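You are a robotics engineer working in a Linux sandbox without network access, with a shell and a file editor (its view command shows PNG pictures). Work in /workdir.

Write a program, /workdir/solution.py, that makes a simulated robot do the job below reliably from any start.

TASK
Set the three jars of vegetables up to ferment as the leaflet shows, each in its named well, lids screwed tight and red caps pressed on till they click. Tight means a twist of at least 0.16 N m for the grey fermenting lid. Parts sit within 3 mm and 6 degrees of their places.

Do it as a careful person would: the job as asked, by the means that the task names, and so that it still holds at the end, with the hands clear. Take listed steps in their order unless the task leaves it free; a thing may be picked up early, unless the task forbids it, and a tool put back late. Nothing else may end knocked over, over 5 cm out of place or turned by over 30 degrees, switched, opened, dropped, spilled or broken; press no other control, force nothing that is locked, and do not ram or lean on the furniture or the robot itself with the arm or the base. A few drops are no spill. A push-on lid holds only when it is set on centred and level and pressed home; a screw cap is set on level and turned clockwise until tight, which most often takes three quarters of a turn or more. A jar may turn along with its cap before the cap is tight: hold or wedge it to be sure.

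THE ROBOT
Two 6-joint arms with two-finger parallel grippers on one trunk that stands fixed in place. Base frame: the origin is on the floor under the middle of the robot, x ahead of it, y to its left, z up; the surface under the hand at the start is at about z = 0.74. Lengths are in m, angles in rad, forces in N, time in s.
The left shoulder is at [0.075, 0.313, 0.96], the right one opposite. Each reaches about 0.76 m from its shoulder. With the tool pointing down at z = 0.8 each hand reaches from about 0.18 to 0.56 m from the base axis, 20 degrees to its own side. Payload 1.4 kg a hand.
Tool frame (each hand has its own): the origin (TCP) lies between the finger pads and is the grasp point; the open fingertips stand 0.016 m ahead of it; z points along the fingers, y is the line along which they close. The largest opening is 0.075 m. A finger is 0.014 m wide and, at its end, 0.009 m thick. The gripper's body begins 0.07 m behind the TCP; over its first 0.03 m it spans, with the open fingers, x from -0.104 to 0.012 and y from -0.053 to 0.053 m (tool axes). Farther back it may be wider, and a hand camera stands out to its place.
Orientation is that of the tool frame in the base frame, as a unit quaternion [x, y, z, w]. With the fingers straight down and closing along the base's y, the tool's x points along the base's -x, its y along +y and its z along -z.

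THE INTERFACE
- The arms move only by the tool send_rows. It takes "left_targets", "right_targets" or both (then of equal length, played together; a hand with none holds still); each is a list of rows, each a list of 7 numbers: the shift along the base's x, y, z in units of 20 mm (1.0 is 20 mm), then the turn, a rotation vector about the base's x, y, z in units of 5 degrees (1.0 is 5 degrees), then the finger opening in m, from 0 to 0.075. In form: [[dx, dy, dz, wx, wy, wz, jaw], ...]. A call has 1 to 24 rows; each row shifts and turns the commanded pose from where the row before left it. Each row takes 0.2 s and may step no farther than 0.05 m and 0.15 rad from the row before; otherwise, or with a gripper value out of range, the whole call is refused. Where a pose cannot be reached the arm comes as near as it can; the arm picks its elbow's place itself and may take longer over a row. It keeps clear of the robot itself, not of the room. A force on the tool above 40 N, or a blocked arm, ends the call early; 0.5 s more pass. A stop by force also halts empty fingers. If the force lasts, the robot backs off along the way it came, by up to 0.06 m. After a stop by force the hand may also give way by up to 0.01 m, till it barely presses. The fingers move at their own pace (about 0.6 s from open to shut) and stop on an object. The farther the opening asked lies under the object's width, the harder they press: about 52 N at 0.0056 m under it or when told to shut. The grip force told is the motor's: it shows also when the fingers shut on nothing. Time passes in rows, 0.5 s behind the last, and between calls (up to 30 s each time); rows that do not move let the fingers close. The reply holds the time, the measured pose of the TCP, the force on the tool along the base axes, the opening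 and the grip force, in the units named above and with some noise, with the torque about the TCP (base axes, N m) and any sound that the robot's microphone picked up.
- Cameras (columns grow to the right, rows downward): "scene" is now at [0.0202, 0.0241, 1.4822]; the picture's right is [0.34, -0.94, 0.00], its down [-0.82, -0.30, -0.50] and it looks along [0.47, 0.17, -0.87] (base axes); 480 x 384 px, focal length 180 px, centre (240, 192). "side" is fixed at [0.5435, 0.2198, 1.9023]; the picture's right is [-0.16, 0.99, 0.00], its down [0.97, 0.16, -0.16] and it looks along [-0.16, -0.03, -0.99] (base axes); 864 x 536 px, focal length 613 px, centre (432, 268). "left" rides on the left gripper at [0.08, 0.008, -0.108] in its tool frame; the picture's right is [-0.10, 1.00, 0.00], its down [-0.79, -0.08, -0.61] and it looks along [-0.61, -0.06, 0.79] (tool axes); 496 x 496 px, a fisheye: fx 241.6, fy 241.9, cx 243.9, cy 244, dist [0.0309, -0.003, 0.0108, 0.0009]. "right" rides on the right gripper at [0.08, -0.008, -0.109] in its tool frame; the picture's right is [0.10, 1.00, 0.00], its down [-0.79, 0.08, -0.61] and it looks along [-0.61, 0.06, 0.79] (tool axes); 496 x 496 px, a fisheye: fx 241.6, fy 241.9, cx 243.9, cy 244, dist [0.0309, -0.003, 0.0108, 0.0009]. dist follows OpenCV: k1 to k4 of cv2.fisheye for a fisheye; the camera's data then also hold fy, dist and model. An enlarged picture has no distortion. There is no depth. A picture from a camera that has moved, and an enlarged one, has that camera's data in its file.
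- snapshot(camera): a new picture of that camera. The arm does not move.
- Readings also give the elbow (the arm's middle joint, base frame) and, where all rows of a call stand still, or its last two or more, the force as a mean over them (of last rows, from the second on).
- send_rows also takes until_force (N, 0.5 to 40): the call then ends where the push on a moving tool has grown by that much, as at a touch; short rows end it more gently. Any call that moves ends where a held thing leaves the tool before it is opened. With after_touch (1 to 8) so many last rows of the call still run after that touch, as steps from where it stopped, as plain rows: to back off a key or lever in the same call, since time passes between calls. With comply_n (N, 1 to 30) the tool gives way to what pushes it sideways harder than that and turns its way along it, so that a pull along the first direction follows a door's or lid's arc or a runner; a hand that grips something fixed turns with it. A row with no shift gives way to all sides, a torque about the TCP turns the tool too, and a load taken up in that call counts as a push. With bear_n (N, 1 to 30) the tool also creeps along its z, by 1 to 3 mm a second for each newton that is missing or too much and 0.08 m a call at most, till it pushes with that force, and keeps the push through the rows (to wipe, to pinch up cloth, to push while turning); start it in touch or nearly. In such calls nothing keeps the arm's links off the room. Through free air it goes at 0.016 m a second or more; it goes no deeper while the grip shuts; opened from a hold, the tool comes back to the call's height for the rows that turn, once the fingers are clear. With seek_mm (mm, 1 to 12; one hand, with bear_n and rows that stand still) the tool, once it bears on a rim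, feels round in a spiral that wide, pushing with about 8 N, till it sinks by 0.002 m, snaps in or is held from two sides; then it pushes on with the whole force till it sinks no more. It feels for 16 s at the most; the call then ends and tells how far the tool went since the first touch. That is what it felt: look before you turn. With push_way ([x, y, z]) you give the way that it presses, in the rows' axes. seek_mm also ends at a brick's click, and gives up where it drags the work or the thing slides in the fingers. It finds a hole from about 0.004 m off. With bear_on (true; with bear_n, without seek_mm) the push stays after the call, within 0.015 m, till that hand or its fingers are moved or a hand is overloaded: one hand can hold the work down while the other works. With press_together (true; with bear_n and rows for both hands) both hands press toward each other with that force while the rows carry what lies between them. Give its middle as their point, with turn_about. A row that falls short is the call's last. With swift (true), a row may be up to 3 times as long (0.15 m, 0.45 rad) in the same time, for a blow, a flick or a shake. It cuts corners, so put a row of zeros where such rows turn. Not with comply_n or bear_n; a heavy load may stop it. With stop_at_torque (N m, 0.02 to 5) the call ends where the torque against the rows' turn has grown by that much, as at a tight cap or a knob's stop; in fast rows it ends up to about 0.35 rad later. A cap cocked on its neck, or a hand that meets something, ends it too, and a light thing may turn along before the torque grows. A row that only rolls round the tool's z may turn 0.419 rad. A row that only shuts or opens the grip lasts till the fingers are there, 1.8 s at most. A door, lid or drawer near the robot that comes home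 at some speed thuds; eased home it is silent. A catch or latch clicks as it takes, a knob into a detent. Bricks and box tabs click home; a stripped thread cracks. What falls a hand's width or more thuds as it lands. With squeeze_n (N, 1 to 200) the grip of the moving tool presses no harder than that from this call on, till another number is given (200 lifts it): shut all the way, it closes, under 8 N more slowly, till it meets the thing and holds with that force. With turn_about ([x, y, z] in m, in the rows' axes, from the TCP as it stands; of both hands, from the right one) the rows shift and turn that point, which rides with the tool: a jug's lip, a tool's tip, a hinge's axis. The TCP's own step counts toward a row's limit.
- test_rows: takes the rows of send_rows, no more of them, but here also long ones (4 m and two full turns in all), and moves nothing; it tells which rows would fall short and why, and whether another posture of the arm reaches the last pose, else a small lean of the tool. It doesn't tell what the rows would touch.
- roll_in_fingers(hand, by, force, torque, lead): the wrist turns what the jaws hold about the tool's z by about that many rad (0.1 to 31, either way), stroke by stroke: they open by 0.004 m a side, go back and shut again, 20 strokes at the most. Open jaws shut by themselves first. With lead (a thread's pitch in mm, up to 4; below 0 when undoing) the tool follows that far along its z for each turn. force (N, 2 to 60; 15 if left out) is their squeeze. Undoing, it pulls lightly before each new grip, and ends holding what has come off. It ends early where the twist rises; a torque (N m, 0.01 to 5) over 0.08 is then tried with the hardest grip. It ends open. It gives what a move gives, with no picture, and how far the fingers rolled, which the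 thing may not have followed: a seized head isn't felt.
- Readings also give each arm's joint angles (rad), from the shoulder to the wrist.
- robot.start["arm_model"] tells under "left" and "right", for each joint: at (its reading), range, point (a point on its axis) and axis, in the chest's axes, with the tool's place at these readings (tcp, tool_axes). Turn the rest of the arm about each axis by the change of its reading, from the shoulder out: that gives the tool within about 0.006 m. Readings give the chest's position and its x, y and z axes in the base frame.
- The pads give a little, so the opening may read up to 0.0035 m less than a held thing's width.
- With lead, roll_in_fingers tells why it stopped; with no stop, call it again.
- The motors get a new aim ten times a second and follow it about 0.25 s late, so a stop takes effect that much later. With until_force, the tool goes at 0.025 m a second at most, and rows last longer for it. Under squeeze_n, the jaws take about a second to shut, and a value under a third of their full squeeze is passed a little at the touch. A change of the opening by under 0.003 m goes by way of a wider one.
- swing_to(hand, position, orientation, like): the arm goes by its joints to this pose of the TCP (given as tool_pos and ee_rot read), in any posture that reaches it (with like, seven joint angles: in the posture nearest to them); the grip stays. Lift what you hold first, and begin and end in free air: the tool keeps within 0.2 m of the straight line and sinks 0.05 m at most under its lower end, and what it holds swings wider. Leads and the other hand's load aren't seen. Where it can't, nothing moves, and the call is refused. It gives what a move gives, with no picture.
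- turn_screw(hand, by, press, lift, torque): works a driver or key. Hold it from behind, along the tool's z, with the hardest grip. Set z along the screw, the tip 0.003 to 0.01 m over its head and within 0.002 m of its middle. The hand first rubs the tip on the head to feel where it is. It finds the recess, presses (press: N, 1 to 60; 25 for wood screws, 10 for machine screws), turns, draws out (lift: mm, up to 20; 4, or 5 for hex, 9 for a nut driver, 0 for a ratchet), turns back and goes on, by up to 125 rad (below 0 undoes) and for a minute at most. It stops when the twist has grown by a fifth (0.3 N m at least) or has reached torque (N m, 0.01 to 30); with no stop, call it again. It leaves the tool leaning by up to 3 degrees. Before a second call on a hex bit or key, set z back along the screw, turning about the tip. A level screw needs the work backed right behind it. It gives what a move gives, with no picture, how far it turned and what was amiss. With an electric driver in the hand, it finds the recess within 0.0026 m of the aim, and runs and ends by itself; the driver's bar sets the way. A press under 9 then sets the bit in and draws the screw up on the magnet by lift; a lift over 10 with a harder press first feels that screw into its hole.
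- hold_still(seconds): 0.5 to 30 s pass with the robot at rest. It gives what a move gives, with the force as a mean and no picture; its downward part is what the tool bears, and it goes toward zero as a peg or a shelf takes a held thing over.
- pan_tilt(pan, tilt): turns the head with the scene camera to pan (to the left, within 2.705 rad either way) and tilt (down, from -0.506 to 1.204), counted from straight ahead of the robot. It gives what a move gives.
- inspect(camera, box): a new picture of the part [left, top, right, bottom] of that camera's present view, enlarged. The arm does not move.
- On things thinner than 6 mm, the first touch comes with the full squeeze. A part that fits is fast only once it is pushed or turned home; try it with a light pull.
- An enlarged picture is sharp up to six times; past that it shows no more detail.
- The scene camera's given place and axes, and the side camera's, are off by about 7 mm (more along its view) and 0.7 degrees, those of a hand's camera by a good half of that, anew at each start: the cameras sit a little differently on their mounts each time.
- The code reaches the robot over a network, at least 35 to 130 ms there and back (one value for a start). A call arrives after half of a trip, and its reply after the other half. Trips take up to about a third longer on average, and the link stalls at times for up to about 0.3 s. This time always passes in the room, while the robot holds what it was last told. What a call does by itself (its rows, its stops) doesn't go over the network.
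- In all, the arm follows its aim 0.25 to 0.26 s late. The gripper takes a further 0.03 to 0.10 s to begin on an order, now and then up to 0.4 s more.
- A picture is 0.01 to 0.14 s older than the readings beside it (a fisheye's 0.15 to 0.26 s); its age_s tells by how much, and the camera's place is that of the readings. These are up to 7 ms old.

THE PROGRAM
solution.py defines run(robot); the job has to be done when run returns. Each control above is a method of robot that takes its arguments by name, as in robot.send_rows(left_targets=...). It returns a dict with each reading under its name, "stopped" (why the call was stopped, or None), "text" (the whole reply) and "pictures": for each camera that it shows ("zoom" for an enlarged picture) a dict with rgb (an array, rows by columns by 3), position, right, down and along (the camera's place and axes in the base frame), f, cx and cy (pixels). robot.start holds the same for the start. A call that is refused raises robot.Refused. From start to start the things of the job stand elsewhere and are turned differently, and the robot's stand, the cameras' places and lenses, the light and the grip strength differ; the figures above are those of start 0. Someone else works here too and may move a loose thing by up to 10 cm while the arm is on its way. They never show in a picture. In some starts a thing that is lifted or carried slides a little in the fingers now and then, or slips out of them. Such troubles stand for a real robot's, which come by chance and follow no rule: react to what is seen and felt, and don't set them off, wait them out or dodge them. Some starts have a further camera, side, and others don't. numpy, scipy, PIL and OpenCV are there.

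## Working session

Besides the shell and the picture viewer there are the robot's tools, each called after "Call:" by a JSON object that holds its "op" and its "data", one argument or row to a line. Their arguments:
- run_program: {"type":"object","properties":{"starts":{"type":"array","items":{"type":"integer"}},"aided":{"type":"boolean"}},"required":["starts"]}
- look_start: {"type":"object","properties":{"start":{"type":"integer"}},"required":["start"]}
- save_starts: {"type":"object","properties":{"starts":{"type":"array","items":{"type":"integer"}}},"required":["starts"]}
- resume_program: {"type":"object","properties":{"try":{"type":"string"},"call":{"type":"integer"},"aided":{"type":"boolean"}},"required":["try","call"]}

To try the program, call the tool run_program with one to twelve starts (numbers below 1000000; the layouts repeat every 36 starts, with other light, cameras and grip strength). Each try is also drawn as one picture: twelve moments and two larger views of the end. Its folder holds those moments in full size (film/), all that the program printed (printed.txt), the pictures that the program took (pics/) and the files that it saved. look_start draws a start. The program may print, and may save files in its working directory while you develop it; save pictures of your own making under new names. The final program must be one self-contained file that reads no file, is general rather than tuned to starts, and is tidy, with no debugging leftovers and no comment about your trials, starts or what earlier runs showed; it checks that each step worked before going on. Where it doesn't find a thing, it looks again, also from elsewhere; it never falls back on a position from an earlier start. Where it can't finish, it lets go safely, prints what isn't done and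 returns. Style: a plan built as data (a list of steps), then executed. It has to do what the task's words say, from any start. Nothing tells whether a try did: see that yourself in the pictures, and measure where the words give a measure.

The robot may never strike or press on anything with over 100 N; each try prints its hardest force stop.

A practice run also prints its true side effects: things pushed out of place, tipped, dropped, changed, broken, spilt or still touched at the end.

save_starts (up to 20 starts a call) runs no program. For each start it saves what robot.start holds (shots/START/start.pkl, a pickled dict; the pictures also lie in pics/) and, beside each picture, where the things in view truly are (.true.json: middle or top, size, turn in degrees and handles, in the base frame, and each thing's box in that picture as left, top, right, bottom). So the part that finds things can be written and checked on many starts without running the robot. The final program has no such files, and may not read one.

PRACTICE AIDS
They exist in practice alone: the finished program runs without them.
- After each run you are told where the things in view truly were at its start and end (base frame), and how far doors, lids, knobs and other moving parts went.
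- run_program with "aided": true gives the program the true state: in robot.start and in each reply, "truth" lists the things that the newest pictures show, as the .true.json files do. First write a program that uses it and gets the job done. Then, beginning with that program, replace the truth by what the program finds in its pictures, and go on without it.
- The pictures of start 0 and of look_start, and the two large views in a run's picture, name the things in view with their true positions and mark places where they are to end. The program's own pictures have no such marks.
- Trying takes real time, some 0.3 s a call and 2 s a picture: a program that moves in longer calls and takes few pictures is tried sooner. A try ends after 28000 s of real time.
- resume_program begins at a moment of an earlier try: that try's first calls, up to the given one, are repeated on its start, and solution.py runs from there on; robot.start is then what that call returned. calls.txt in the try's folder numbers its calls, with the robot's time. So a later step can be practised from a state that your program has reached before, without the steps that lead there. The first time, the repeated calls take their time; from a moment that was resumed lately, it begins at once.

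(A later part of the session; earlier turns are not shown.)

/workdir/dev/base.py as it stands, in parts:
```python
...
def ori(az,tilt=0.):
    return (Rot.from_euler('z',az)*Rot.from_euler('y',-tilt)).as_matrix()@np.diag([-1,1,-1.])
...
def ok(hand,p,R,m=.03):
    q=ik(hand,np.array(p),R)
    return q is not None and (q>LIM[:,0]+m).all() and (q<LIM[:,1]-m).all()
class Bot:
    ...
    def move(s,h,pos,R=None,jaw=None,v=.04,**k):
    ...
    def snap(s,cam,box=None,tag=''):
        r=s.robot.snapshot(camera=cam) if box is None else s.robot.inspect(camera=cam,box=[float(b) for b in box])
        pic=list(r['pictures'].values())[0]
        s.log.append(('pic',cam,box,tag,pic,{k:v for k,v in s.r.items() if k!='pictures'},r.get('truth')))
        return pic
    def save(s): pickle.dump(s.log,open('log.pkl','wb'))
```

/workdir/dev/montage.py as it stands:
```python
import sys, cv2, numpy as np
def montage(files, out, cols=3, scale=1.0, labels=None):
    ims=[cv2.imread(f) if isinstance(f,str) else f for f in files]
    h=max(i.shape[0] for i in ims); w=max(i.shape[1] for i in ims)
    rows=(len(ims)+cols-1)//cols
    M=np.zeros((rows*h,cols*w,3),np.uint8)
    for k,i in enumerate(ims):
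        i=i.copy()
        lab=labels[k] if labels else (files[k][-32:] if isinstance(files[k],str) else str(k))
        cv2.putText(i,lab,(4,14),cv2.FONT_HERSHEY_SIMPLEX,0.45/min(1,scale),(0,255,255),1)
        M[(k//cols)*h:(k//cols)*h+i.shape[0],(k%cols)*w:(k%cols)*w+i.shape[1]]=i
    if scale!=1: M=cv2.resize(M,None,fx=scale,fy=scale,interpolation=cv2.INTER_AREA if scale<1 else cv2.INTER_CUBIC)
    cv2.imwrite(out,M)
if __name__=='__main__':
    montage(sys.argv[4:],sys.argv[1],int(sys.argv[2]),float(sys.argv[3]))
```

Call:
{"op": "run_program", "data": {
  "starts": [0,4],
  "aided": true
}}

```text
start 0: the program ran to its end; ended at 95 s after 91 calls; force stops 0; side effects: none; picture: runs/004_start0/film.png
truly, at the start (base frame, m): fermenting jar stand middle [0.338, 0.232, 0.754], turned -90.0 degrees; kraut jar middle [0.372, 0.684, 0.792], turned 65.0 degrees; stoneware weight middle [0.375, 0.594, 0.755], turned 148.0 degrees; clear airlock middle [0.309, -0.095, 0.774], turned 45.0 degrees; yellow airlock float middle [0.397, -0.249, 0.755], turned -13.0 degrees; beet jar middle [0.522, 0.399, 0.792], turned 68.0 degrees; stoneware weight middle [0.289, 0.529, 0.755], turned 125.0 degrees; clear airlock middle [0.316, -0.159, 0.774], turned 129.0 degrees; yellow airlock float middle [0.432, 0.127, 0.755], turned -102.0 degrees; carrot jar middle [0.642, 0.575, 0.792], turned 41.0 degrees; stoneware weight middle [0.468, 0.557, 0.755], turned 64.0 degrees; clear airlock middle [0.573, -0.242, 0.774], turned -21.0 degrees; yellow airlock float middle [0.588, -0.035, 0.755], turned -3.0 degrees; grey fermenting lid middle [0.413, 0.455, 0.754], turned 118.0 degrees; red airlock cap middle [0.383, -0.057, 0.746], turned -39.0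 degrees; grey fermenting lid middle [0.499, 0.284, 0.754], turned -137.0 degrees
truly, at the end (base frame, m): fermenting jar stand middle [0.338, 0.232, 0.754], turned -90.0 degrees; kraut jar middle [0.372, 0.684, 0.792], turned 65.0 degrees; stoneware weight middle [0.375, 0.594, 0.755], turned 148.0 degrees; clear airlock middle [0.309, -0.095, 0.774], turned 45.0 degrees; yellow airlock float middle [0.397, -0.249, 0.755], turned -13.0 degrees; beet jar middle [0.522, 0.399, 0.792], turned 68.0 degrees; stoneware weight middle [0.289, 0.529, 0.755], turned 125.0 degrees; clear airlock middle [0.316, -0.159, 0.774], turned 129.0 degrees; yellow airlock float middle [0.432, 0.127, 0.755], turned -102.0 degrees; carrot jar middle [0.642, 0.575, 0.792], turned 41.0 degrees; stoneware weight middle [0.468, 0.557, 0.755], turned 64.0 degrees; clear airlock middle [0.573, -0.242, 0.774], turned -21.0 degrees; yellow airlock float middle [0.588, -0.035, 0.755], turned -3.0 degrees; grey fermenting lid middle [0.413, 0.455, 0.754], turned 118.0 degrees; red airlock cap middle [0.383, -0.057, 0.746], turned -39.0 degrees; grey fermenting lid middle [0.499, 0.284, 0.754], turned -137.0 degrees
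5.5 p [0.3513 0.212  0.9346] err mm [-2.6 -0.6 -1.4] deg [ 0.15  0.99 -1.34] F [2.9, 1.1, 0.3] T [0.01, 0.08, -0.01] w 0.0749 0.1
view 56.9 p [0.2945 0.3023 0.9159] err mm [3.1 0.7 0. ] deg [ 0.35 -0.28  1.15] F [2.3, 0.2, 0.6] T [0.03, -0.04, 0.02] w 0.0749 0.2
view 58.6 p [0.4118 0.2602 0.9549] err mm [ 4.1 -4.3  1.1] deg [-0.27 -1.25 -2.2 ] F [-0.7, 1.2, 0.0] T [-0.01, 0.01, -0.02] w 0.0749 0.0
view 60.9 p [0.3642 0.1989 0.9505] err mm [3.9 2.  0.2] deg [ 0.99 -1.17 -1.5 ] F [-2.5, 0.7, -0.7] T [0.02, 0.02, 0.0] w 0.0749 0.1
view 65.5 p [ 0.5061 -0.2302  0.9756] err mm [-4.5 -2.3 -2.2] deg [-0.54  1.28 -1.99] F [-1.8, -1.2, -0.9] T [-0.02, 0.08, -0.01] w 0.0754 0.1
view 67.0 p [ 0.4784 -0.1138  0.9186] err mm [-2.5 -1.8  0. ] deg [-0.56  0.83 -0.7 ] F [-0.7, 0.0, 0.8] T [-0.05, 0.03, -0.02] w 0.0754 0.1
view 68.6 p [ 0.3606 -0.0909  0.9351] err mm [ 2.1  0.5 -0.3] deg [ 0.13 -0.14 -0.08] F [1.5, 0.3, 0.4] T [0.02, -0.04, 0.0] w 0.0754 0.1
view 69.9 p [ 0.3141 -0.0173  0.9505] err mm [5.2 6.5 1.4] deg [ 2.2 -1.3  1.2] F [-1.6, -1.0, -0.8] T [0.02, -0.03, 0.04] w 0.0754 0.0
view 72.6 p [ 0.3034 -0.0129  0.941 ] err mm [-0.1  1.8 -0. ] deg [ 0.93  0.28 -1.68] F [-1.8, -3.1, -0.8] T [0.03, 0.0, -0.02] w 0.0754 0.0
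view 75.6 p [0.3129 0.012  0.9051] err mm [-1.6 -2.5 -0.2] deg [-0.8   0.73  1.9 ] F [-0.7, 1.4, -0.6] T [-0.02, 0.05, 0.06] w 0.0754 0.1
view 77.9 p [ 0.4928 -0.202   0.9093] err mm [-2.6 -1.1 -0.7] deg [-0.61  0.82 -0.78] F [-1.9, -0.7, -0.2] T [0.03, 0.03, -0.03] w 0.0754 0.0
view 79.9 p [0.3967 0.011  0.953 ] err mm [5.9 4.7 2.9] deg [ 1.64 -1.6   0.66] F [-1.9, -2.2, -0.4] T [0.0, -0.02, 0.04] w 0.0754 0.1
view 81.5 p [ 0.4181 -0.073   0.9656] err mm [-3.5 -0.9 -2.3] deg [-0.85  1.12  1.03] F [3.1, 1.3, 0.8] T [-0.02, 0.06, 0.01] w 0.0754 0.2
view 83.2 p [0.3938 0.0411 0.9065] err mm [4.4 2.6 3.1] deg [ 0.99 -1.36 -0.97] F [-1.9, -2.0, -0.6] T [0.0, -0.03, -0.04] w 0.0754 0.1
view 85.8 p [ 0.4796 -0.2754  0.9273] err mm [-3.   1.1 -1.9] deg [-0.3   1.24  0.95] F [2.9, 1.4, 0.2] T [0.0, 0.07, 0.03] w 0.0754 0.1
view 87.3 p [ 0.4506 -0.1829  0.9589] err mm [7.  1.3 2.7] deg [ 0.17 -2.04 -0.83] F [-2.6, -0.5, -0.9] T [-0.05, -0.03, -0.06] w 0.0754 0.1
view 88.6 p [ 0.4814 -0.2604  0.9275] err mm [-8.9 -1.2 -3. ] deg [-0.29  2.58 -1.43] F [2.2, 0.8, -0.3] T [0.0, 0.07, 0.0] w 0.0754 0.1
view 91.2 p [0.452  0.0569 0.9789] err mm [5.1 1.5 4.8] deg [ 1.09 -1.06 -1.37] F [-2.6, -1.9, -1.5] T [-0.01, -0.03, -0.03] w 0.0754 0.0
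real 107.64175128936768

start 4: the program ran to its end; ended at 92 s after 91 calls; force stops 0; side effects: none; picture: runs/004_start4/film.png
truly, at the start (base frame, m): fermenting jar stand middle [0.37, 0.165, 0.754], turned -90.0 degrees; kraut jar middle [0.462, 0.512, 0.792], turned 173.0 degrees; stoneware weight middle [0.372, 0.364, 0.755], turned 78.0 degrees; clear airlock middle [0.529, 0.026, 0.774], turned -43.0 degrees; yellow airlock float middle [0.302, -0.2, 0.755], turned -74.0 degrees; beet jar middle [0.476, 0.401, 0.792], turned 146.0 degrees; stoneware weight middle [0.278, 0.228, 0.755], turned 104.0 degrees; clear airlock middle [0.7, -0.105, 0.774], turned 41.0 degrees; yellow airlock float middle [0.386, -0.285, 0.755], turned -20.0 degrees; carrot jar middle [0.384, 0.607, 0.792], turned 141.0 degrees; stoneware weight middle [0.358, 0.465, 0.755], turned -120.0 degrees; clear airlock middle [0.628, -0.128, 0.774], turned 144.0 degrees; yellow airlock float middle [0.465, -0.188, 0.755], turned 137.0 degrees; grey fermenting lid middle [0.588, 0.46, 0.754], turned -177.0 degrees; red airlock cap middle [0.356, -0.048, 0.746], turned -8.0 degrees; grey fermenting lid middle [0.473, 0.141, 0.754], turned -109.0 degrees
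truly, at the end (base frame, m): fermenting jar stand middle [0.37, 0.165, 0.754], turned -90.0 degrees; kraut jar middle [0.462, 0.512, 0.792], turned 173.0 degrees; stoneware weight middle [0.372, 0.364, 0.755], turned 78.0 degrees; clear airlock middle [0.529, 0.026, 0.774], turned -43.0 degrees; yellow airlock float middle [0.302, -0.2, 0.755], turned -74.0 degrees; beet jar middle [0.476, 0.401, 0.792], turned 146.0 degrees; stoneware weight middle [0.278, 0.228, 0.755], turned 104.0 degrees; clear airlock middle [0.7, -0.105, 0.774], turned 41.0 degrees; yellow airlock float middle [0.386, -0.285, 0.755], turned -20.0 degrees; carrot jar middle [0.384, 0.607, 0.792], turned 141.0 degrees; stoneware weight middle [0.358, 0.465, 0.755], turned -120.0 degrees; clear airlock middle [0.628, -0.128, 0.774], turned 144.0 degrees; yellow airlock float middle [0.465, -0.188, 0.755], turned 137.0 degrees; grey fermenting lid middle [0.588, 0.46, 0.754], turned -177.0 degrees; red airlock cap middle [0.356, -0.048, 0.746], turned -8.0 degrees; grey fermenting lid middle [0.473, 0.141, 0.754], turned -109.0 degrees
4 p [0.3504 0.2116 0.9348] err mm [-3.5 -1.  -1.2] deg [ 0.15  0.99 -1.34] F [1.1, 1.4, 0.4] T [0.0, 0.02, -0.04] w 0.075 0.1
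view 54.7 p [0.2953 0.3028 0.9174] err mm [3.9 1.2 1.5] deg [ 0.44 -0.4   1.19] F [1.6, -0.3, 0.5] T [-0.01, -0.07, 0.01] w 0.075 0.1
view 56.3 p [0.41   0.2612 0.9554] err mm [ 2.3 -3.3  1.6] deg [-0.63 -0.71 -2.4 ] F [-1.5, 1.2, -1.4] T [-0.03, 0.0, -0.02] w 0.075 0.0
view 58.6 p [0.364  0.1978 0.9501] err mm [ 3.7  0.9 -0.2] deg [ 0.73 -1.17 -1.14] F [-2.9, -0.1, -1.2] T [0.05, -0.01, 0.01] w 0.075 0.0
view 62.7 p [ 0.5039 -0.2311  0.9758] err mm [-6.7 -3.2 -2. ] deg [-0.64  1.74 -1.64] F [-2.9, 0.0, -1.1] T [0.0, 0.06, -0.02] w 0.0751 0.1
view 64.2 p [ 0.4779 -0.115   0.9187] err mm [-3.  -3.   0.1] deg [-0.19  0.59 -0.73] F [-0.3, 0.2, 1.0] T [0.0, 0.06, -0.06] w 0.0751 0.1
view 65.8 p [ 0.3602 -0.0904  0.9355] err mm [1.7 1.  0.1] deg [-0.13  0.13 -0.11] F [3.6, 0.2, 0.5] T [0.0, -0.01, 0.01] w 0.0751 0.0
view 67.1 p [ 0.3142 -0.0161  0.9515] err mm [5.3 7.7 2.4] deg [ 2.28 -1.13  1.02] F [-1.5, -1.4, -0.6] T [0.02, -0.01, 0.04] w 0.0751 0.1
view 69.7 p [ 0.3025 -0.0131  0.9415] err mm [-1.   1.6  0.5] deg [ 0.93  0.28 -1.43] F [-1.4, -3.1, -1.6] T [0.04, -0.02, -0.01] w 0.0751 0.0
view 72.6 p [0.3119 0.0126 0.9047] err mm [-2.6 -1.9 -0.6] deg [-0.59  0.84  1.78] F [0.5, 0.9, -0.4] T [-0.01, 0.07, 0.03] w 0.0751 0.0
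view 74.9 p [ 0.4914 -0.2029  0.9107] err mm [-4.  -2.   0.7] deg [-0.54  0.83 -0.64] F [-2.6, -1.1, -0.5] T [-0.02, 0.06, -0.04] w 0.0751 0.0
view 76.9 p [0.3941 0.0112 0.9532] err mm [3.3 4.9 3.1] deg [ 1.21 -0.99  0.48] F [-3.5, -3.1, -1.1] T [0.04, -0.01, 0.05] w 0.0751 0.1
view 78.5 p [ 0.4176 -0.0719  0.9663] err mm [-4.   0.2 -1.6] deg [-0.69  1.37  1.22] F [2.5, 2.4, 0.9] T [0.02, 0.01, 0.04] w 0.0751 0.2
view 80.1 p [0.3951 0.0422 0.9064] err mm [5.7 3.7 3. ] deg [ 0.91 -1.37 -1.24] F [-2.2, -1.1, -0.1] T [0.0, -0.02, -0.02] w 0.0751 0.1
view 82.6 p [ 0.4788 -0.275   0.9274] err mm [-3.8  1.5 -1.8] deg [-0.18  1.34  0.98] F [1.0, -0.3, -1.6] T [0.05, 0.05, 0.04] w 0.0751 0.1
view 84.0 p [ 0.4516 -0.1841  0.959 ] err mm [8.  0.1 2.8] deg [ 0.05 -2.15 -0.85] F [-2.5, -0.2, -0.2] T [-0.09, -0.09, 0.02] w 0.0751 0.0
view 85.3 p [ 0.4805 -0.2612  0.9255] err mm [-9.8 -2.  -5. ] deg [-0.61  2.9  -1.17] F [2.6, 1.1, 0.1] T [0.0, 0.05, -0.03] w 0.0751 0.0
view 87.9 p [0.4502 0.0571 0.9783] err mm [3.3 1.7 4.2] deg [ 0.69 -0.81 -0.9 ] F [-3.7, -2.6, -2.3] T [0.02, -0.03, -0.03] w 0.0751 0.0
real 104.62575507164001
```

```bash
cd /workdir; ls -l --time-style=full-iso runs/004_start*/pics/000_left.png runs/004_start*/log.pkl; head -38 runs/004_start0/printed.txt | cut -c1-150; ps aux --sort=-%cpu | head -5 | cut -c1-200
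```

```text
-rw-r--r-- 1 agent agent 21031027 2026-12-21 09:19:00.910839438 +0000 runs/004_start0/log.pkl
-rw-r--r-- 1 agent agent   287069 1970-01-01 00:00:00.000000000 +0000 runs/004_start0/pics/000_left.png
-rw-r--r-- 1 agent agent 21030700 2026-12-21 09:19:00.530839438 +0000 runs/004_start4/log.pkl
-rw-r--r-- 1 agent agent   313969 1970-01-01 00:00:00.000000000 +0000 runs/004_start4/pics/000_left.png
[-0.7105  0.079   1.7269  1.3378  1.5806 -0.7005] [-0.71, 0.079, 0.0, 1.728, 1.337, 1.58, -0.702]
[0.7601 0.2784 1.5702 1.2872 1.5763 0.7501] [0.761, 0.279, 0.0, 1.571, 1.286, 1.578, 0.75]
arrive 2.2 p [0.3568 0.2507 0.9003] err mm [-3.2  0.7  0.3] deg [-0.34  0.23 -1.26] F [-1.3, 0.3, -0.9] T [0.01, 0.01, 0.02] w 0.0749 0.1
zero 3.1 p [0.3576 0.2494 0.9003] err mm [-2.4 -0.6  0.3] deg [-0.34  0.23 -0.46] F [-2.4, 1.3, 0.8] T [-0.03, 0.02, -0.04] w 0.0749 0.1
zero 3.9 p [0.3576 0.2494 0.9003] err mm [-2.4 -0.6  0.3] deg [-0.34  0.23 -0.46] F [-1.8, 0.3, 0.1] T [-0.05, 0.04, -0.06] w 0.0749 0.0
ax0 1 4.7 p [0.3583 0.2496 0.8998] err mm [-2.7 -0.4 -0.2] deg [-0.34  0.23 -0.46] F [-2.5, 0.8, -1.1] T [-0.02, 0.02, -0.02] w 0.0749 0.1
ax0 1 5.5 p [0.3608 0.2495 0.9006] err mm [-1.2 -0.5  0.6] deg [-0.34 -0.11 -0.34] F [-1.8, 0.7, -0.8] T [-0.03, 0.01, -0.01] w 0.0749 0.1
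ax0 1 6.3 p [0.3621 0.2491 0.9001] err mm [-0.9 -0.9  0.1] deg [-0.34 -0.11 -0.46] F [-2.2, 0.6, -0.9] T [-0.03, 0.02, -0.02] w 0.0749 0.1
ax0 1 7.1 p [0.3625 0.2494 0.8997] err mm [-1.5 -0.6 -0.3] deg [-0.34  0.   -0.34] F [-2.4, -0.1, -0.2] T [-0.02, -0.04, -0.04] w 0.0749 0.1
ax0 -1 8.0 p [0.3625 0.2494 0.8998] err mm [-0.5 -0.6 -0.2] deg [-0.34  0.   -0.34] F [-1.1, 1.3, -0.2] T [-0.04, -0.02, -0.02] w 0.0749 0.0
ax0 -1 8.8 p [0.3624 0.2491 0.8999] err mm [ 0.4 -0.9 -0.1] deg [-0.34 -0.11 -0.46] F [1.3, -0.3, 0.4] T [0.0, 0.03, 0.01] w 0.0749 0.0
ax0 -1 9.6 p [0.3609 0.2487 0.8995] err mm [-0.1 -1.3 -0.5] deg [-0.34  0.23 -0.46] F [3.2, -0.4, 0.2] T [-0.02, -0.01, -0.06] w 0.0749 0.1
ax0 -1 10.4 p [0.3592 0.2494 0.8984] err mm [-0.8 -0.6 -1.6] deg [-0.23  0.34 -0.46] F [2.5, 0.5, 0.5] T [-0.04, 0.03, -0.02] w 0.0749 0.0
ax0 -1 11.2 p [0.3585 0.2492 0.8987] err mm [-0.5 -0.8 -1.3] deg [-0.23  0.34 -0.57] F [2.8, -0.2, -0.5] T [-0.03, -0.02, -0.04] w 0.0749 0.0
ax0 -1 12.0 p [0.3568 0.2493 0.899 ] err mm [-1.2 -0.7 -1. ] deg [-0.23  0.34 -0.57] F [2.8, -0.1, -0.2] T [-0.03, 0.04, -0.03] w 0.0749 0.1
ax1 1 12.8 p [0.3569 0.2498 0.899 ] err mm [-1.1 -1.2 -1. ] deg [-0.23  0.34 -0.46] F [1.2, -0.8, -0.2] T [-0.06, 0.02, -0.03] w 0.0749 0.0
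ax1 1 13.7 p [0.3571 0.2501 0.899 ] err mm [-0.9 -1.9 -1. ] deg [-0.23  0.34 -0.34] F [1.8, -1.2, -1.3] T [0.02, 0.0, -0.02] w 0.0749 0.0
ax1 1 14.5 p [0.3567 0.2512 0.8992] err mm [-1.3 -1.8 -0.8] deg [-0.23  0.34 -0.23] F [2.3, -0.7, 0.0] T [-0.02, 0.03, 0.03] w 0.0749 0.1
ax1 1 15.3 p [0.3563 0.2522 0.8985] err mm [-1.7 -1.8 -1.5] deg [-0.23  0.46  0.  ] F [2.3, -0.5, -0.2] T [-0.02, 0.07, 0.0] w 0.0749 0.1
ax1 -1 16.1 p [0.3561 0.2518 0.8985] err mm [-1.9 -1.2 -1.5] deg [-0.23  0.46 -0.11] F [1.9, -0.3, -0.4] T [-0.05, 0.04, -0.02] w 0.0749 0.0
ax1 -1 16.9 p [0.3561 0.2514 0.8986] err mm [-1.9 -0.6 -1.4] deg [-0.23  0.46 -0.23] F [1.3, -0.1, -0.2] T [-0.02, 0.01, 0.01] w 0.0749 0.1
ax1 -1 17.7 p [0.356  0.2504 0.8984] err mm [-2.  -0.6 -1.6] deg [-0.23  0.46 -0.34] F [-0.4, 0.7, -0.4] T [0.0, 0.0, -0.03] w 0.0749 0.1
ax1 -1 18.5 p [0.3562 0.2499 0.8985] err mm [-1.8 -0.1 -1.5] deg [-0.23  0.46 -0.46] F [0.1, 0.9, -1.3] T [-0.03, -0.01, 0.0] w 0.0749 0.1
ax1 -1 19.4 p [0.3559 0.2487 0.8986] err mm [-2.1 -0.3 -1.4] deg [-0.23  0.46 -0.46] F [-0.1, 0.3, -0.6] T [-0.01, -0.03, -0.06] w 0.0749 0.1
ax1 -1 20.2 p [0.3559 0.2482 0.8988] err mm [-2.1  0.2 -1.2] deg [-0.23  0.46 -0.46] F [-0.4, 0.6, -1.1] T [-0.02, 0.05, -0.05] w 0.0749 0.1
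ax2 1 21.0 p [0.3565 0.2475 0.8993] err mm [-1.5 -0.5 -1.7] deg [-0.23  0.34 -0.46] F [0.0, -0.2, -1.0] T [-0.02, 0.04, -0.03] w 0.0749 0.0
ax2 1 21.8 p [0.3575 0.2472 0.9002] err mm [-0.5 -0.8 -1.8] deg [-0.34  0.23 -0.46] F [-0.3, 0.2, -1.3] T [-0.03, -0.01, -0.02] w 0.0749 0.0
ax2 1 22.6 p [0.3581 0.2476 0.901 ] err mm [ 0.1 -0.4 -2. ] deg [-0.34  0.   -0.34] F [0.3, -0.2, -0.6] T [-0.04, -0.01, -0.02] w 0.0749 0.1
ax2 1 23.4 p [0.3582 0.2476 0.9011] err mm [ 0.2 -0.4 -2.9] deg [-0.34  0.   -0.34] F [0.5, 0.2, -2.4] T [-0.06, -0.01, 0.01] w 0.0749 0.0
ax2 -1 24.2 p [0.3583 0.2468 0.901 ] err mm [ 0.3 -1.2 -2. ] deg [-0.34  0.   -0.46] F [-0.2, -0.5, -2.1] T [-0.02, -0.01, 0.0] w 0.0749 0.1
ax2 -1 25.0 p [0.3584 0.2468 0.901 ] err mm [ 0.4 -1.2 -1. ] deg [-0.34  0.   -0.46] F [0.6, 0.6, 0.1] T [-0.06, -0.04, -0.02] w 0.0749 0.0
ax2 -1 25.9 p [0.3584 0.2468 0.9008] err mm [ 0.4 -1.2 -0.2] deg [-0.34 -0.11 -0.46] F [1.1, 0.0, 0.3] T [0.01, -0.01, -0.02] w 0.0749 0.0
ax2 -1 26.7 p [0.3578 0.2474 0.9   ] err mm [-0.2 -0.6  0. ] deg [-0.34  0.11 -0.46] F [2.0, -1.2, -0.6] T [-0.01, 0.04, -0.02] w 0.0749 0.1
ax2 -1 27.5 p [0.3573 0.2478 0.8996] err mm [-0.7 -0.2  0.6] deg [-0.23  0.23 -0.34] F [1.4, 0.6, 0.2] T [-0.02, 0.02, -0.05] w 0.0749 0.1
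ax2 -1 28.3 p [0.357  0.2471 0.8984] err mm [-1.  -0.9  0.4] deg [-0.23  0.23 -0.34] F [0.0, -0.2, 0.9] T [-0.03, 0.02, -0.04] w 0.0749 0.1
real 22.003970861434937
view 30.4 p [0.421  0.2531 0.9041] err mm [ 0.9 -1.3  0.8] deg [-0.33 -0.39 -1.1 ] F [-3.2, -0.2, -0.6] T [-0.02, -0.03, 0.0] w 0.0749 0.0
view 34.1 p [0.4868 0.4444 0.9011] err mm [ 1.1 -1.1  0.9] deg [ 0.22 -0.53  1.86] F [-4.4, -0.3, -0.6] T [0.0, 0.04, 0.04] w 0.0749 0.1
USER       PID %CPU %MEM    VSZ   RSS TTY      STAT START   TIME COMMAND
agent     1223 50.0  0.1   7112  4224 ?        R    09:19   0:00 ps aux --sort=-%cpu
root         1  0.6  0.2  62632 11632 ?        S<Ll 09:08   0:03 /process_api --firecracker-init --addr 0.0.0.0:2024 --max-ws-buffer-size 32768 --block-local-connections --log-vsock-port 5002 --contro
root       405  0.2  0.0      0     0 ?        I    09:08   0:01 [kdamond.0]
```

```bash
cd /workdir
cat >> dev/base.py <<'EOF'
def project(pic,P):
    P=np.asarray(P,float);R=np.array([pic['right'],pic['down'],pic['along']]);c=(P-pic['position'])@R.T
    if pic.get('model')=='fisheye':
        r=np.hypot(c[...,0],c[...,1])+1e-12;t=np.arctan2(r,c[...,2]);k=pic['dist'];t2=t*t
        d=t*(1+t2*(k[0]+t2*(k[1]+t2*(k[2]+t2*k[3]))))/r
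        return np.stack([pic['f']*c[...,0]*d+pic['cx'],pic['fy']*c[...,1]*d+pic['cy']],-1)
    return np.stack([pic['f']*c[...,0]/c[...,2]+pic['cx'],pic['f']*c[...,1]/c[...,2]+pic['cy']],-1)
EOF
cat > solution.py <<'EOF'
import sys; sys.path.insert(0,'/workdir/dev')
from base import *
def run(robot):
    b=Bot(robot)
    def view(h,c,az,tilt,back,half=70,up=0):
        R=ori(az,tilt);c=np.array(c)
        p=c+[0,0,up]-back*R[:,2]
        assert ok(h,p,R),c
        b.move(h,[*b.cmd[h][0][:2],.93]);b.move(h,[p[0],p[1],.93],R);b.move(h,p);b.move(h,p)
        pic=b.snap(h);u=project(pic,c)
        b.snap(h,[u[0]-half,u[1]-half,u[0]+half,u[1]+half])
    view('left',[.372,.684,.80],.9,.65,.075,110,.015)
    view('left',[.372,.684,.845],.9,.0,.04,70)
    view('left',[.289,.529,.755],.8,.65,.04,60,.02)
    view('left',[.499,.284,.755],0,.65,.04,70,.04)
    view('left',[.413,.455,.755],.3,.0,.04,70)
    view('left',[.338,.332,.765],0,.0,.05,80)
    view('left',[.522,.399,.80],.2,.65,.075,110,.015)
    view('right',[.397,-.249,.755],.1,.65,.04,45,.02)
    view('right',[.383,-.057,.746],.3,.3,.05,55,.04)
    view('right',[.573,-.242,.775],.1,.65,.05,75,.01)
    view('right',[.316,-.159,.79],.5,.0,.05,70,.0)
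    view('right',[.5,-.1,.76],.4,.3,.06,140,.02)
    b.log=[l[:4]+({k:v for k,v in l[4].items() if k!='rgb'},)+l[5:] if l[0]=='pic' else l for l in b.log];b.save()
EOF
```

```text
(no output)
```

Call:
{"op": "run_program", "data": {
  "starts": [0]
}}

```text
start 0: the program crashed; ended at 6 s after 6 calls; force stops 0; side effects: none; picture: runs/005_start0/film.png
truly, at the start (base frame, m): fermenting jar stand middle [0.338, 0.232, 0.754], turned -90.0 degrees; kraut jar middle [0.372, 0.684, 0.792], turned 65.0 degrees; stoneware weight middle [0.375, 0.594, 0.755], turned 148.0 degrees; clear airlock middle [0.309, -0.095, 0.774], turned 45.0 degrees; yellow airlock float middle [0.397, -0.249, 0.755], turned -13.0 degrees; beet jar middle [0.522, 0.399, 0.792], turned 68.0 degrees; stoneware weight middle [0.289, 0.529, 0.755], turned 125.0 degrees; clear airlock middle [0.316, -0.159, 0.774], turned 129.0 degrees; yellow airlock float middle [0.432, 0.127, 0.755], turned -102.0 degrees; carrot jar middle [0.642, 0.575, 0.792], turned 41.0 degrees; stoneware weight middle [0.468, 0.557, 0.755], turned 64.0 degrees; clear airlock middle [0.573, -0.242, 0.774], turned -21.0 degrees; yellow airlock float middle [0.588, -0.035, 0.755], turned -3.0 degrees; grey fermenting lid middle [0.413, 0.455, 0.754], turned 118.0 degrees; red airlock cap middle [0.383, -0.057, 0.746], turned -39.0 degrees; grey fermenting lid middle [0.499, 0.284, 0.754], turned -137.0 degrees
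truly, at the end (base frame, m): fermenting jar stand middle [0.338, 0.232, 0.754], turned -90.0 degrees; kraut jar middle [0.372, 0.684, 0.792], turned 65.0 degrees; stoneware weight middle [0.375, 0.594, 0.755], turned 148.0 degrees; clear airlock middle [0.309, -0.095, 0.774], turned 45.0 degrees; yellow airlock float middle [0.397, -0.249, 0.755], turned -13.0 degrees; beet jar middle [0.522, 0.399, 0.792], turned 68.0 degrees; stoneware weight middle [0.289, 0.529, 0.755], turned 125.0 degrees; clear airlock middle [0.316, -0.159, 0.774], turned 129.0 degrees; yellow airlock float middle [0.432, 0.127, 0.755], turned -102.0 degrees; carrot jar middle [0.642, 0.575, 0.792], turned 41.0 degrees; stoneware weight middle [0.468, 0.557, 0.755], turned 64.0 degrees; clear airlock middle [0.573, -0.242, 0.774], turned -21.0 degrees; yellow airlock float middle [0.588, -0.035, 0.755], turned -3.0 degrees; grey fermenting lid middle [0.413, 0.455, 0.754], turned 118.0 degrees; red airlock cap middle [0.383, -0.057, 0.746], turned -39.0 degrees; grey fermenting lid middle [0.499, 0.284, 0.754], turned -137.0 degrees
Traceback (most recent call last):
  File "solution.py", line 13, in run
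    view('left',[.372,.684,.845],.9,.0,.04,70)
    ~~~~^^^^^^^^^^^^^^^^^^^^^^^^^^^^^^^^^^^^^^
  File "solution.py", line 8, in view
    assert ok(h,p,R),c
           ~~^^^^^^^
AssertionError: [0.372 0.684 0.845]
```

```bash
cd /workdir/runs/005_start0/pics; python3 /workdir/dev/montage.py /workdir/dev/m.png 4 1 *zoom.png
```

```text
(no output)
```

View /workdir/dev/m.png

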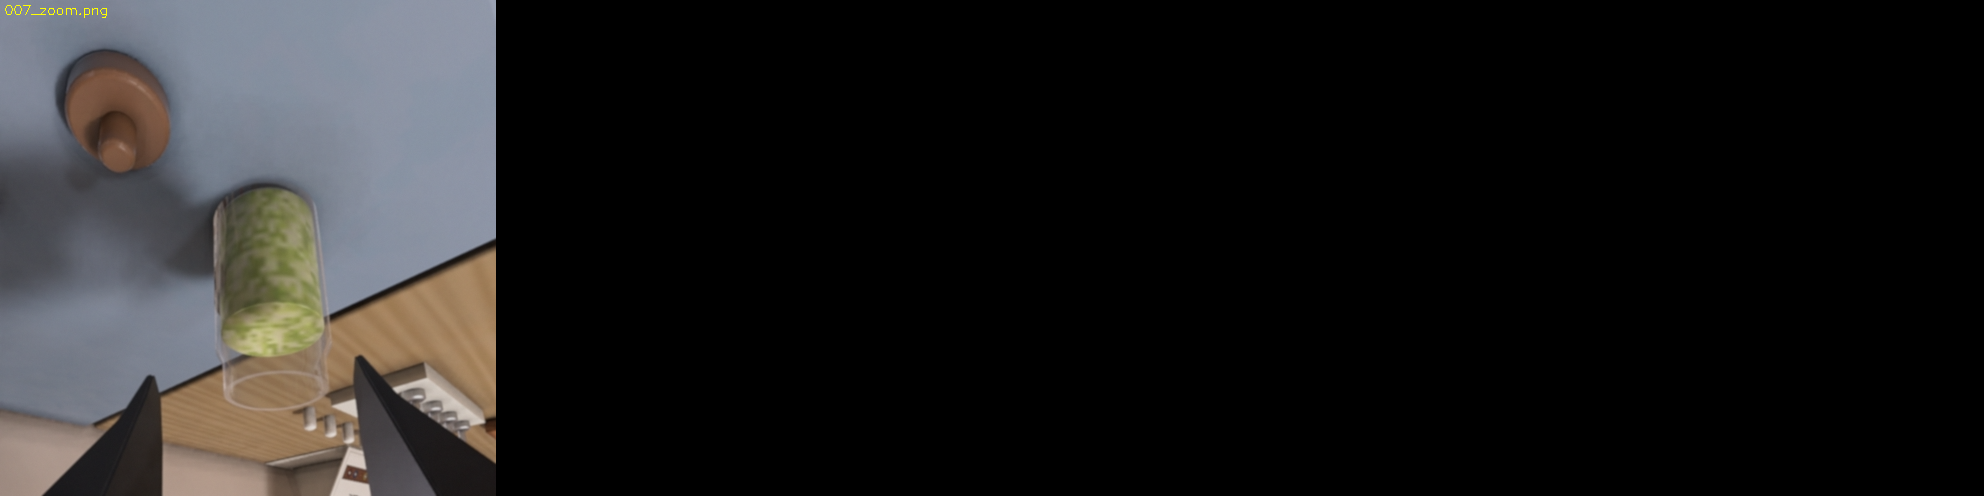

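```bash
cd /workdir; python3 - <<'EOF'
s=open('solution.py').read()
s=s.replace("""        assert ok(h,p,R),c
""","""        while not (ok(h,p,R) and ok(h,[p[0],p[1],.93],R)):
            tilt+=.05;R=ori(az,tilt);p=c+[0,0,up]-back*R[:,2]
""")
open('solution.py','w').write(s)
EOF
```

```text
(no output)
```

Call:
{"op": "run_program", "data": {
  "starts": [0],
  "aided": true
}}

```text
start 0: the program ran to its end; ended at 64 s after 72 calls; force stops 0; side effects: none; picture: runs/006_start0/film.png
truly, at the start (base frame, m): fermenting jar stand middle [0.338, 0.232, 0.754], turned -90.0 degrees; kraut jar middle [0.372, 0.684, 0.792], turned 65.0 degrees; stoneware weight middle [0.375, 0.594, 0.755], turned 148.0 degrees; clear airlock middle [0.309, -0.095, 0.774], turned 45.0 degrees; yellow airlock float middle [0.397, -0.249, 0.755], turned -13.0 degrees; beet jar middle [0.522, 0.399, 0.792], turned 68.0 degrees; stoneware weight middle [0.289, 0.529, 0.755], turned 125.0 degrees; clear airlock middle [0.316, -0.159, 0.774], turned 129.0 degrees; yellow airlock float middle [0.432, 0.127, 0.755], turned -102.0 degrees; carrot jar middle [0.642, 0.575, 0.792], turned 41.0 degrees; stoneware weight middle [0.468, 0.557, 0.755], turned 64.0 degrees; clear airlock middle [0.573, -0.242, 0.774], turned -21.0 degrees; yellow airlock float middle [0.588, -0.035, 0.755], turned -3.0 degrees; grey fermenting lid middle [0.413, 0.455, 0.754], turned 118.0 degrees; red airlock cap middle [0.383, -0.057, 0.746], turned -39.0 degrees; grey fermenting lid middle [0.499, 0.284, 0.754], turned -137.0 degrees
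truly, at the end (base frame, m): fermenting jar stand middle [0.338, 0.232, 0.754], turned -90.0 degrees; kraut jar middle [0.372, 0.684, 0.792], turned 65.0 degrees; stoneware weight middle [0.375, 0.594, 0.755], turned 148.0 degrees; clear airlock middle [0.309, -0.095, 0.774], turned 45.0 degrees; yellow airlock float middle [0.397, -0.249, 0.755], turned -13.0 degrees; beet jar middle [0.522, 0.399, 0.792], turned 68.0 degrees; stoneware weight middle [0.289, 0.529, 0.755], turned 125.0 degrees; clear airlock middle [0.316, -0.159, 0.774], turned 129.0 degrees; yellow airlock float middle [0.432, 0.127, 0.755], turned -102.0 degrees; carrot jar middle [0.642, 0.575, 0.792], turned 41.0 degrees; stoneware weight middle [0.468, 0.557, 0.755], turned 64.0 degrees; clear airlock middle [0.573, -0.242, 0.774], turned -21.0 degrees; yellow airlock float middle [0.588, -0.035, 0.755], turned -3.0 degrees; grey fermenting lid middle [0.413, 0.455, 0.754], turned 118.0 degrees; red airlock cap middle [0.383, -0.057, 0.746], turned -39.0 degrees; grey fermenting lid middle [0.499, 0.284, 0.754], turned -137.0 degrees
```

```bash
cd /workdir/runs/006_start0/pics; python3 /workdir/dev/montage.py /workdir/dev/m.png 4 1 *zoom.png
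```

```text
(no output)
```

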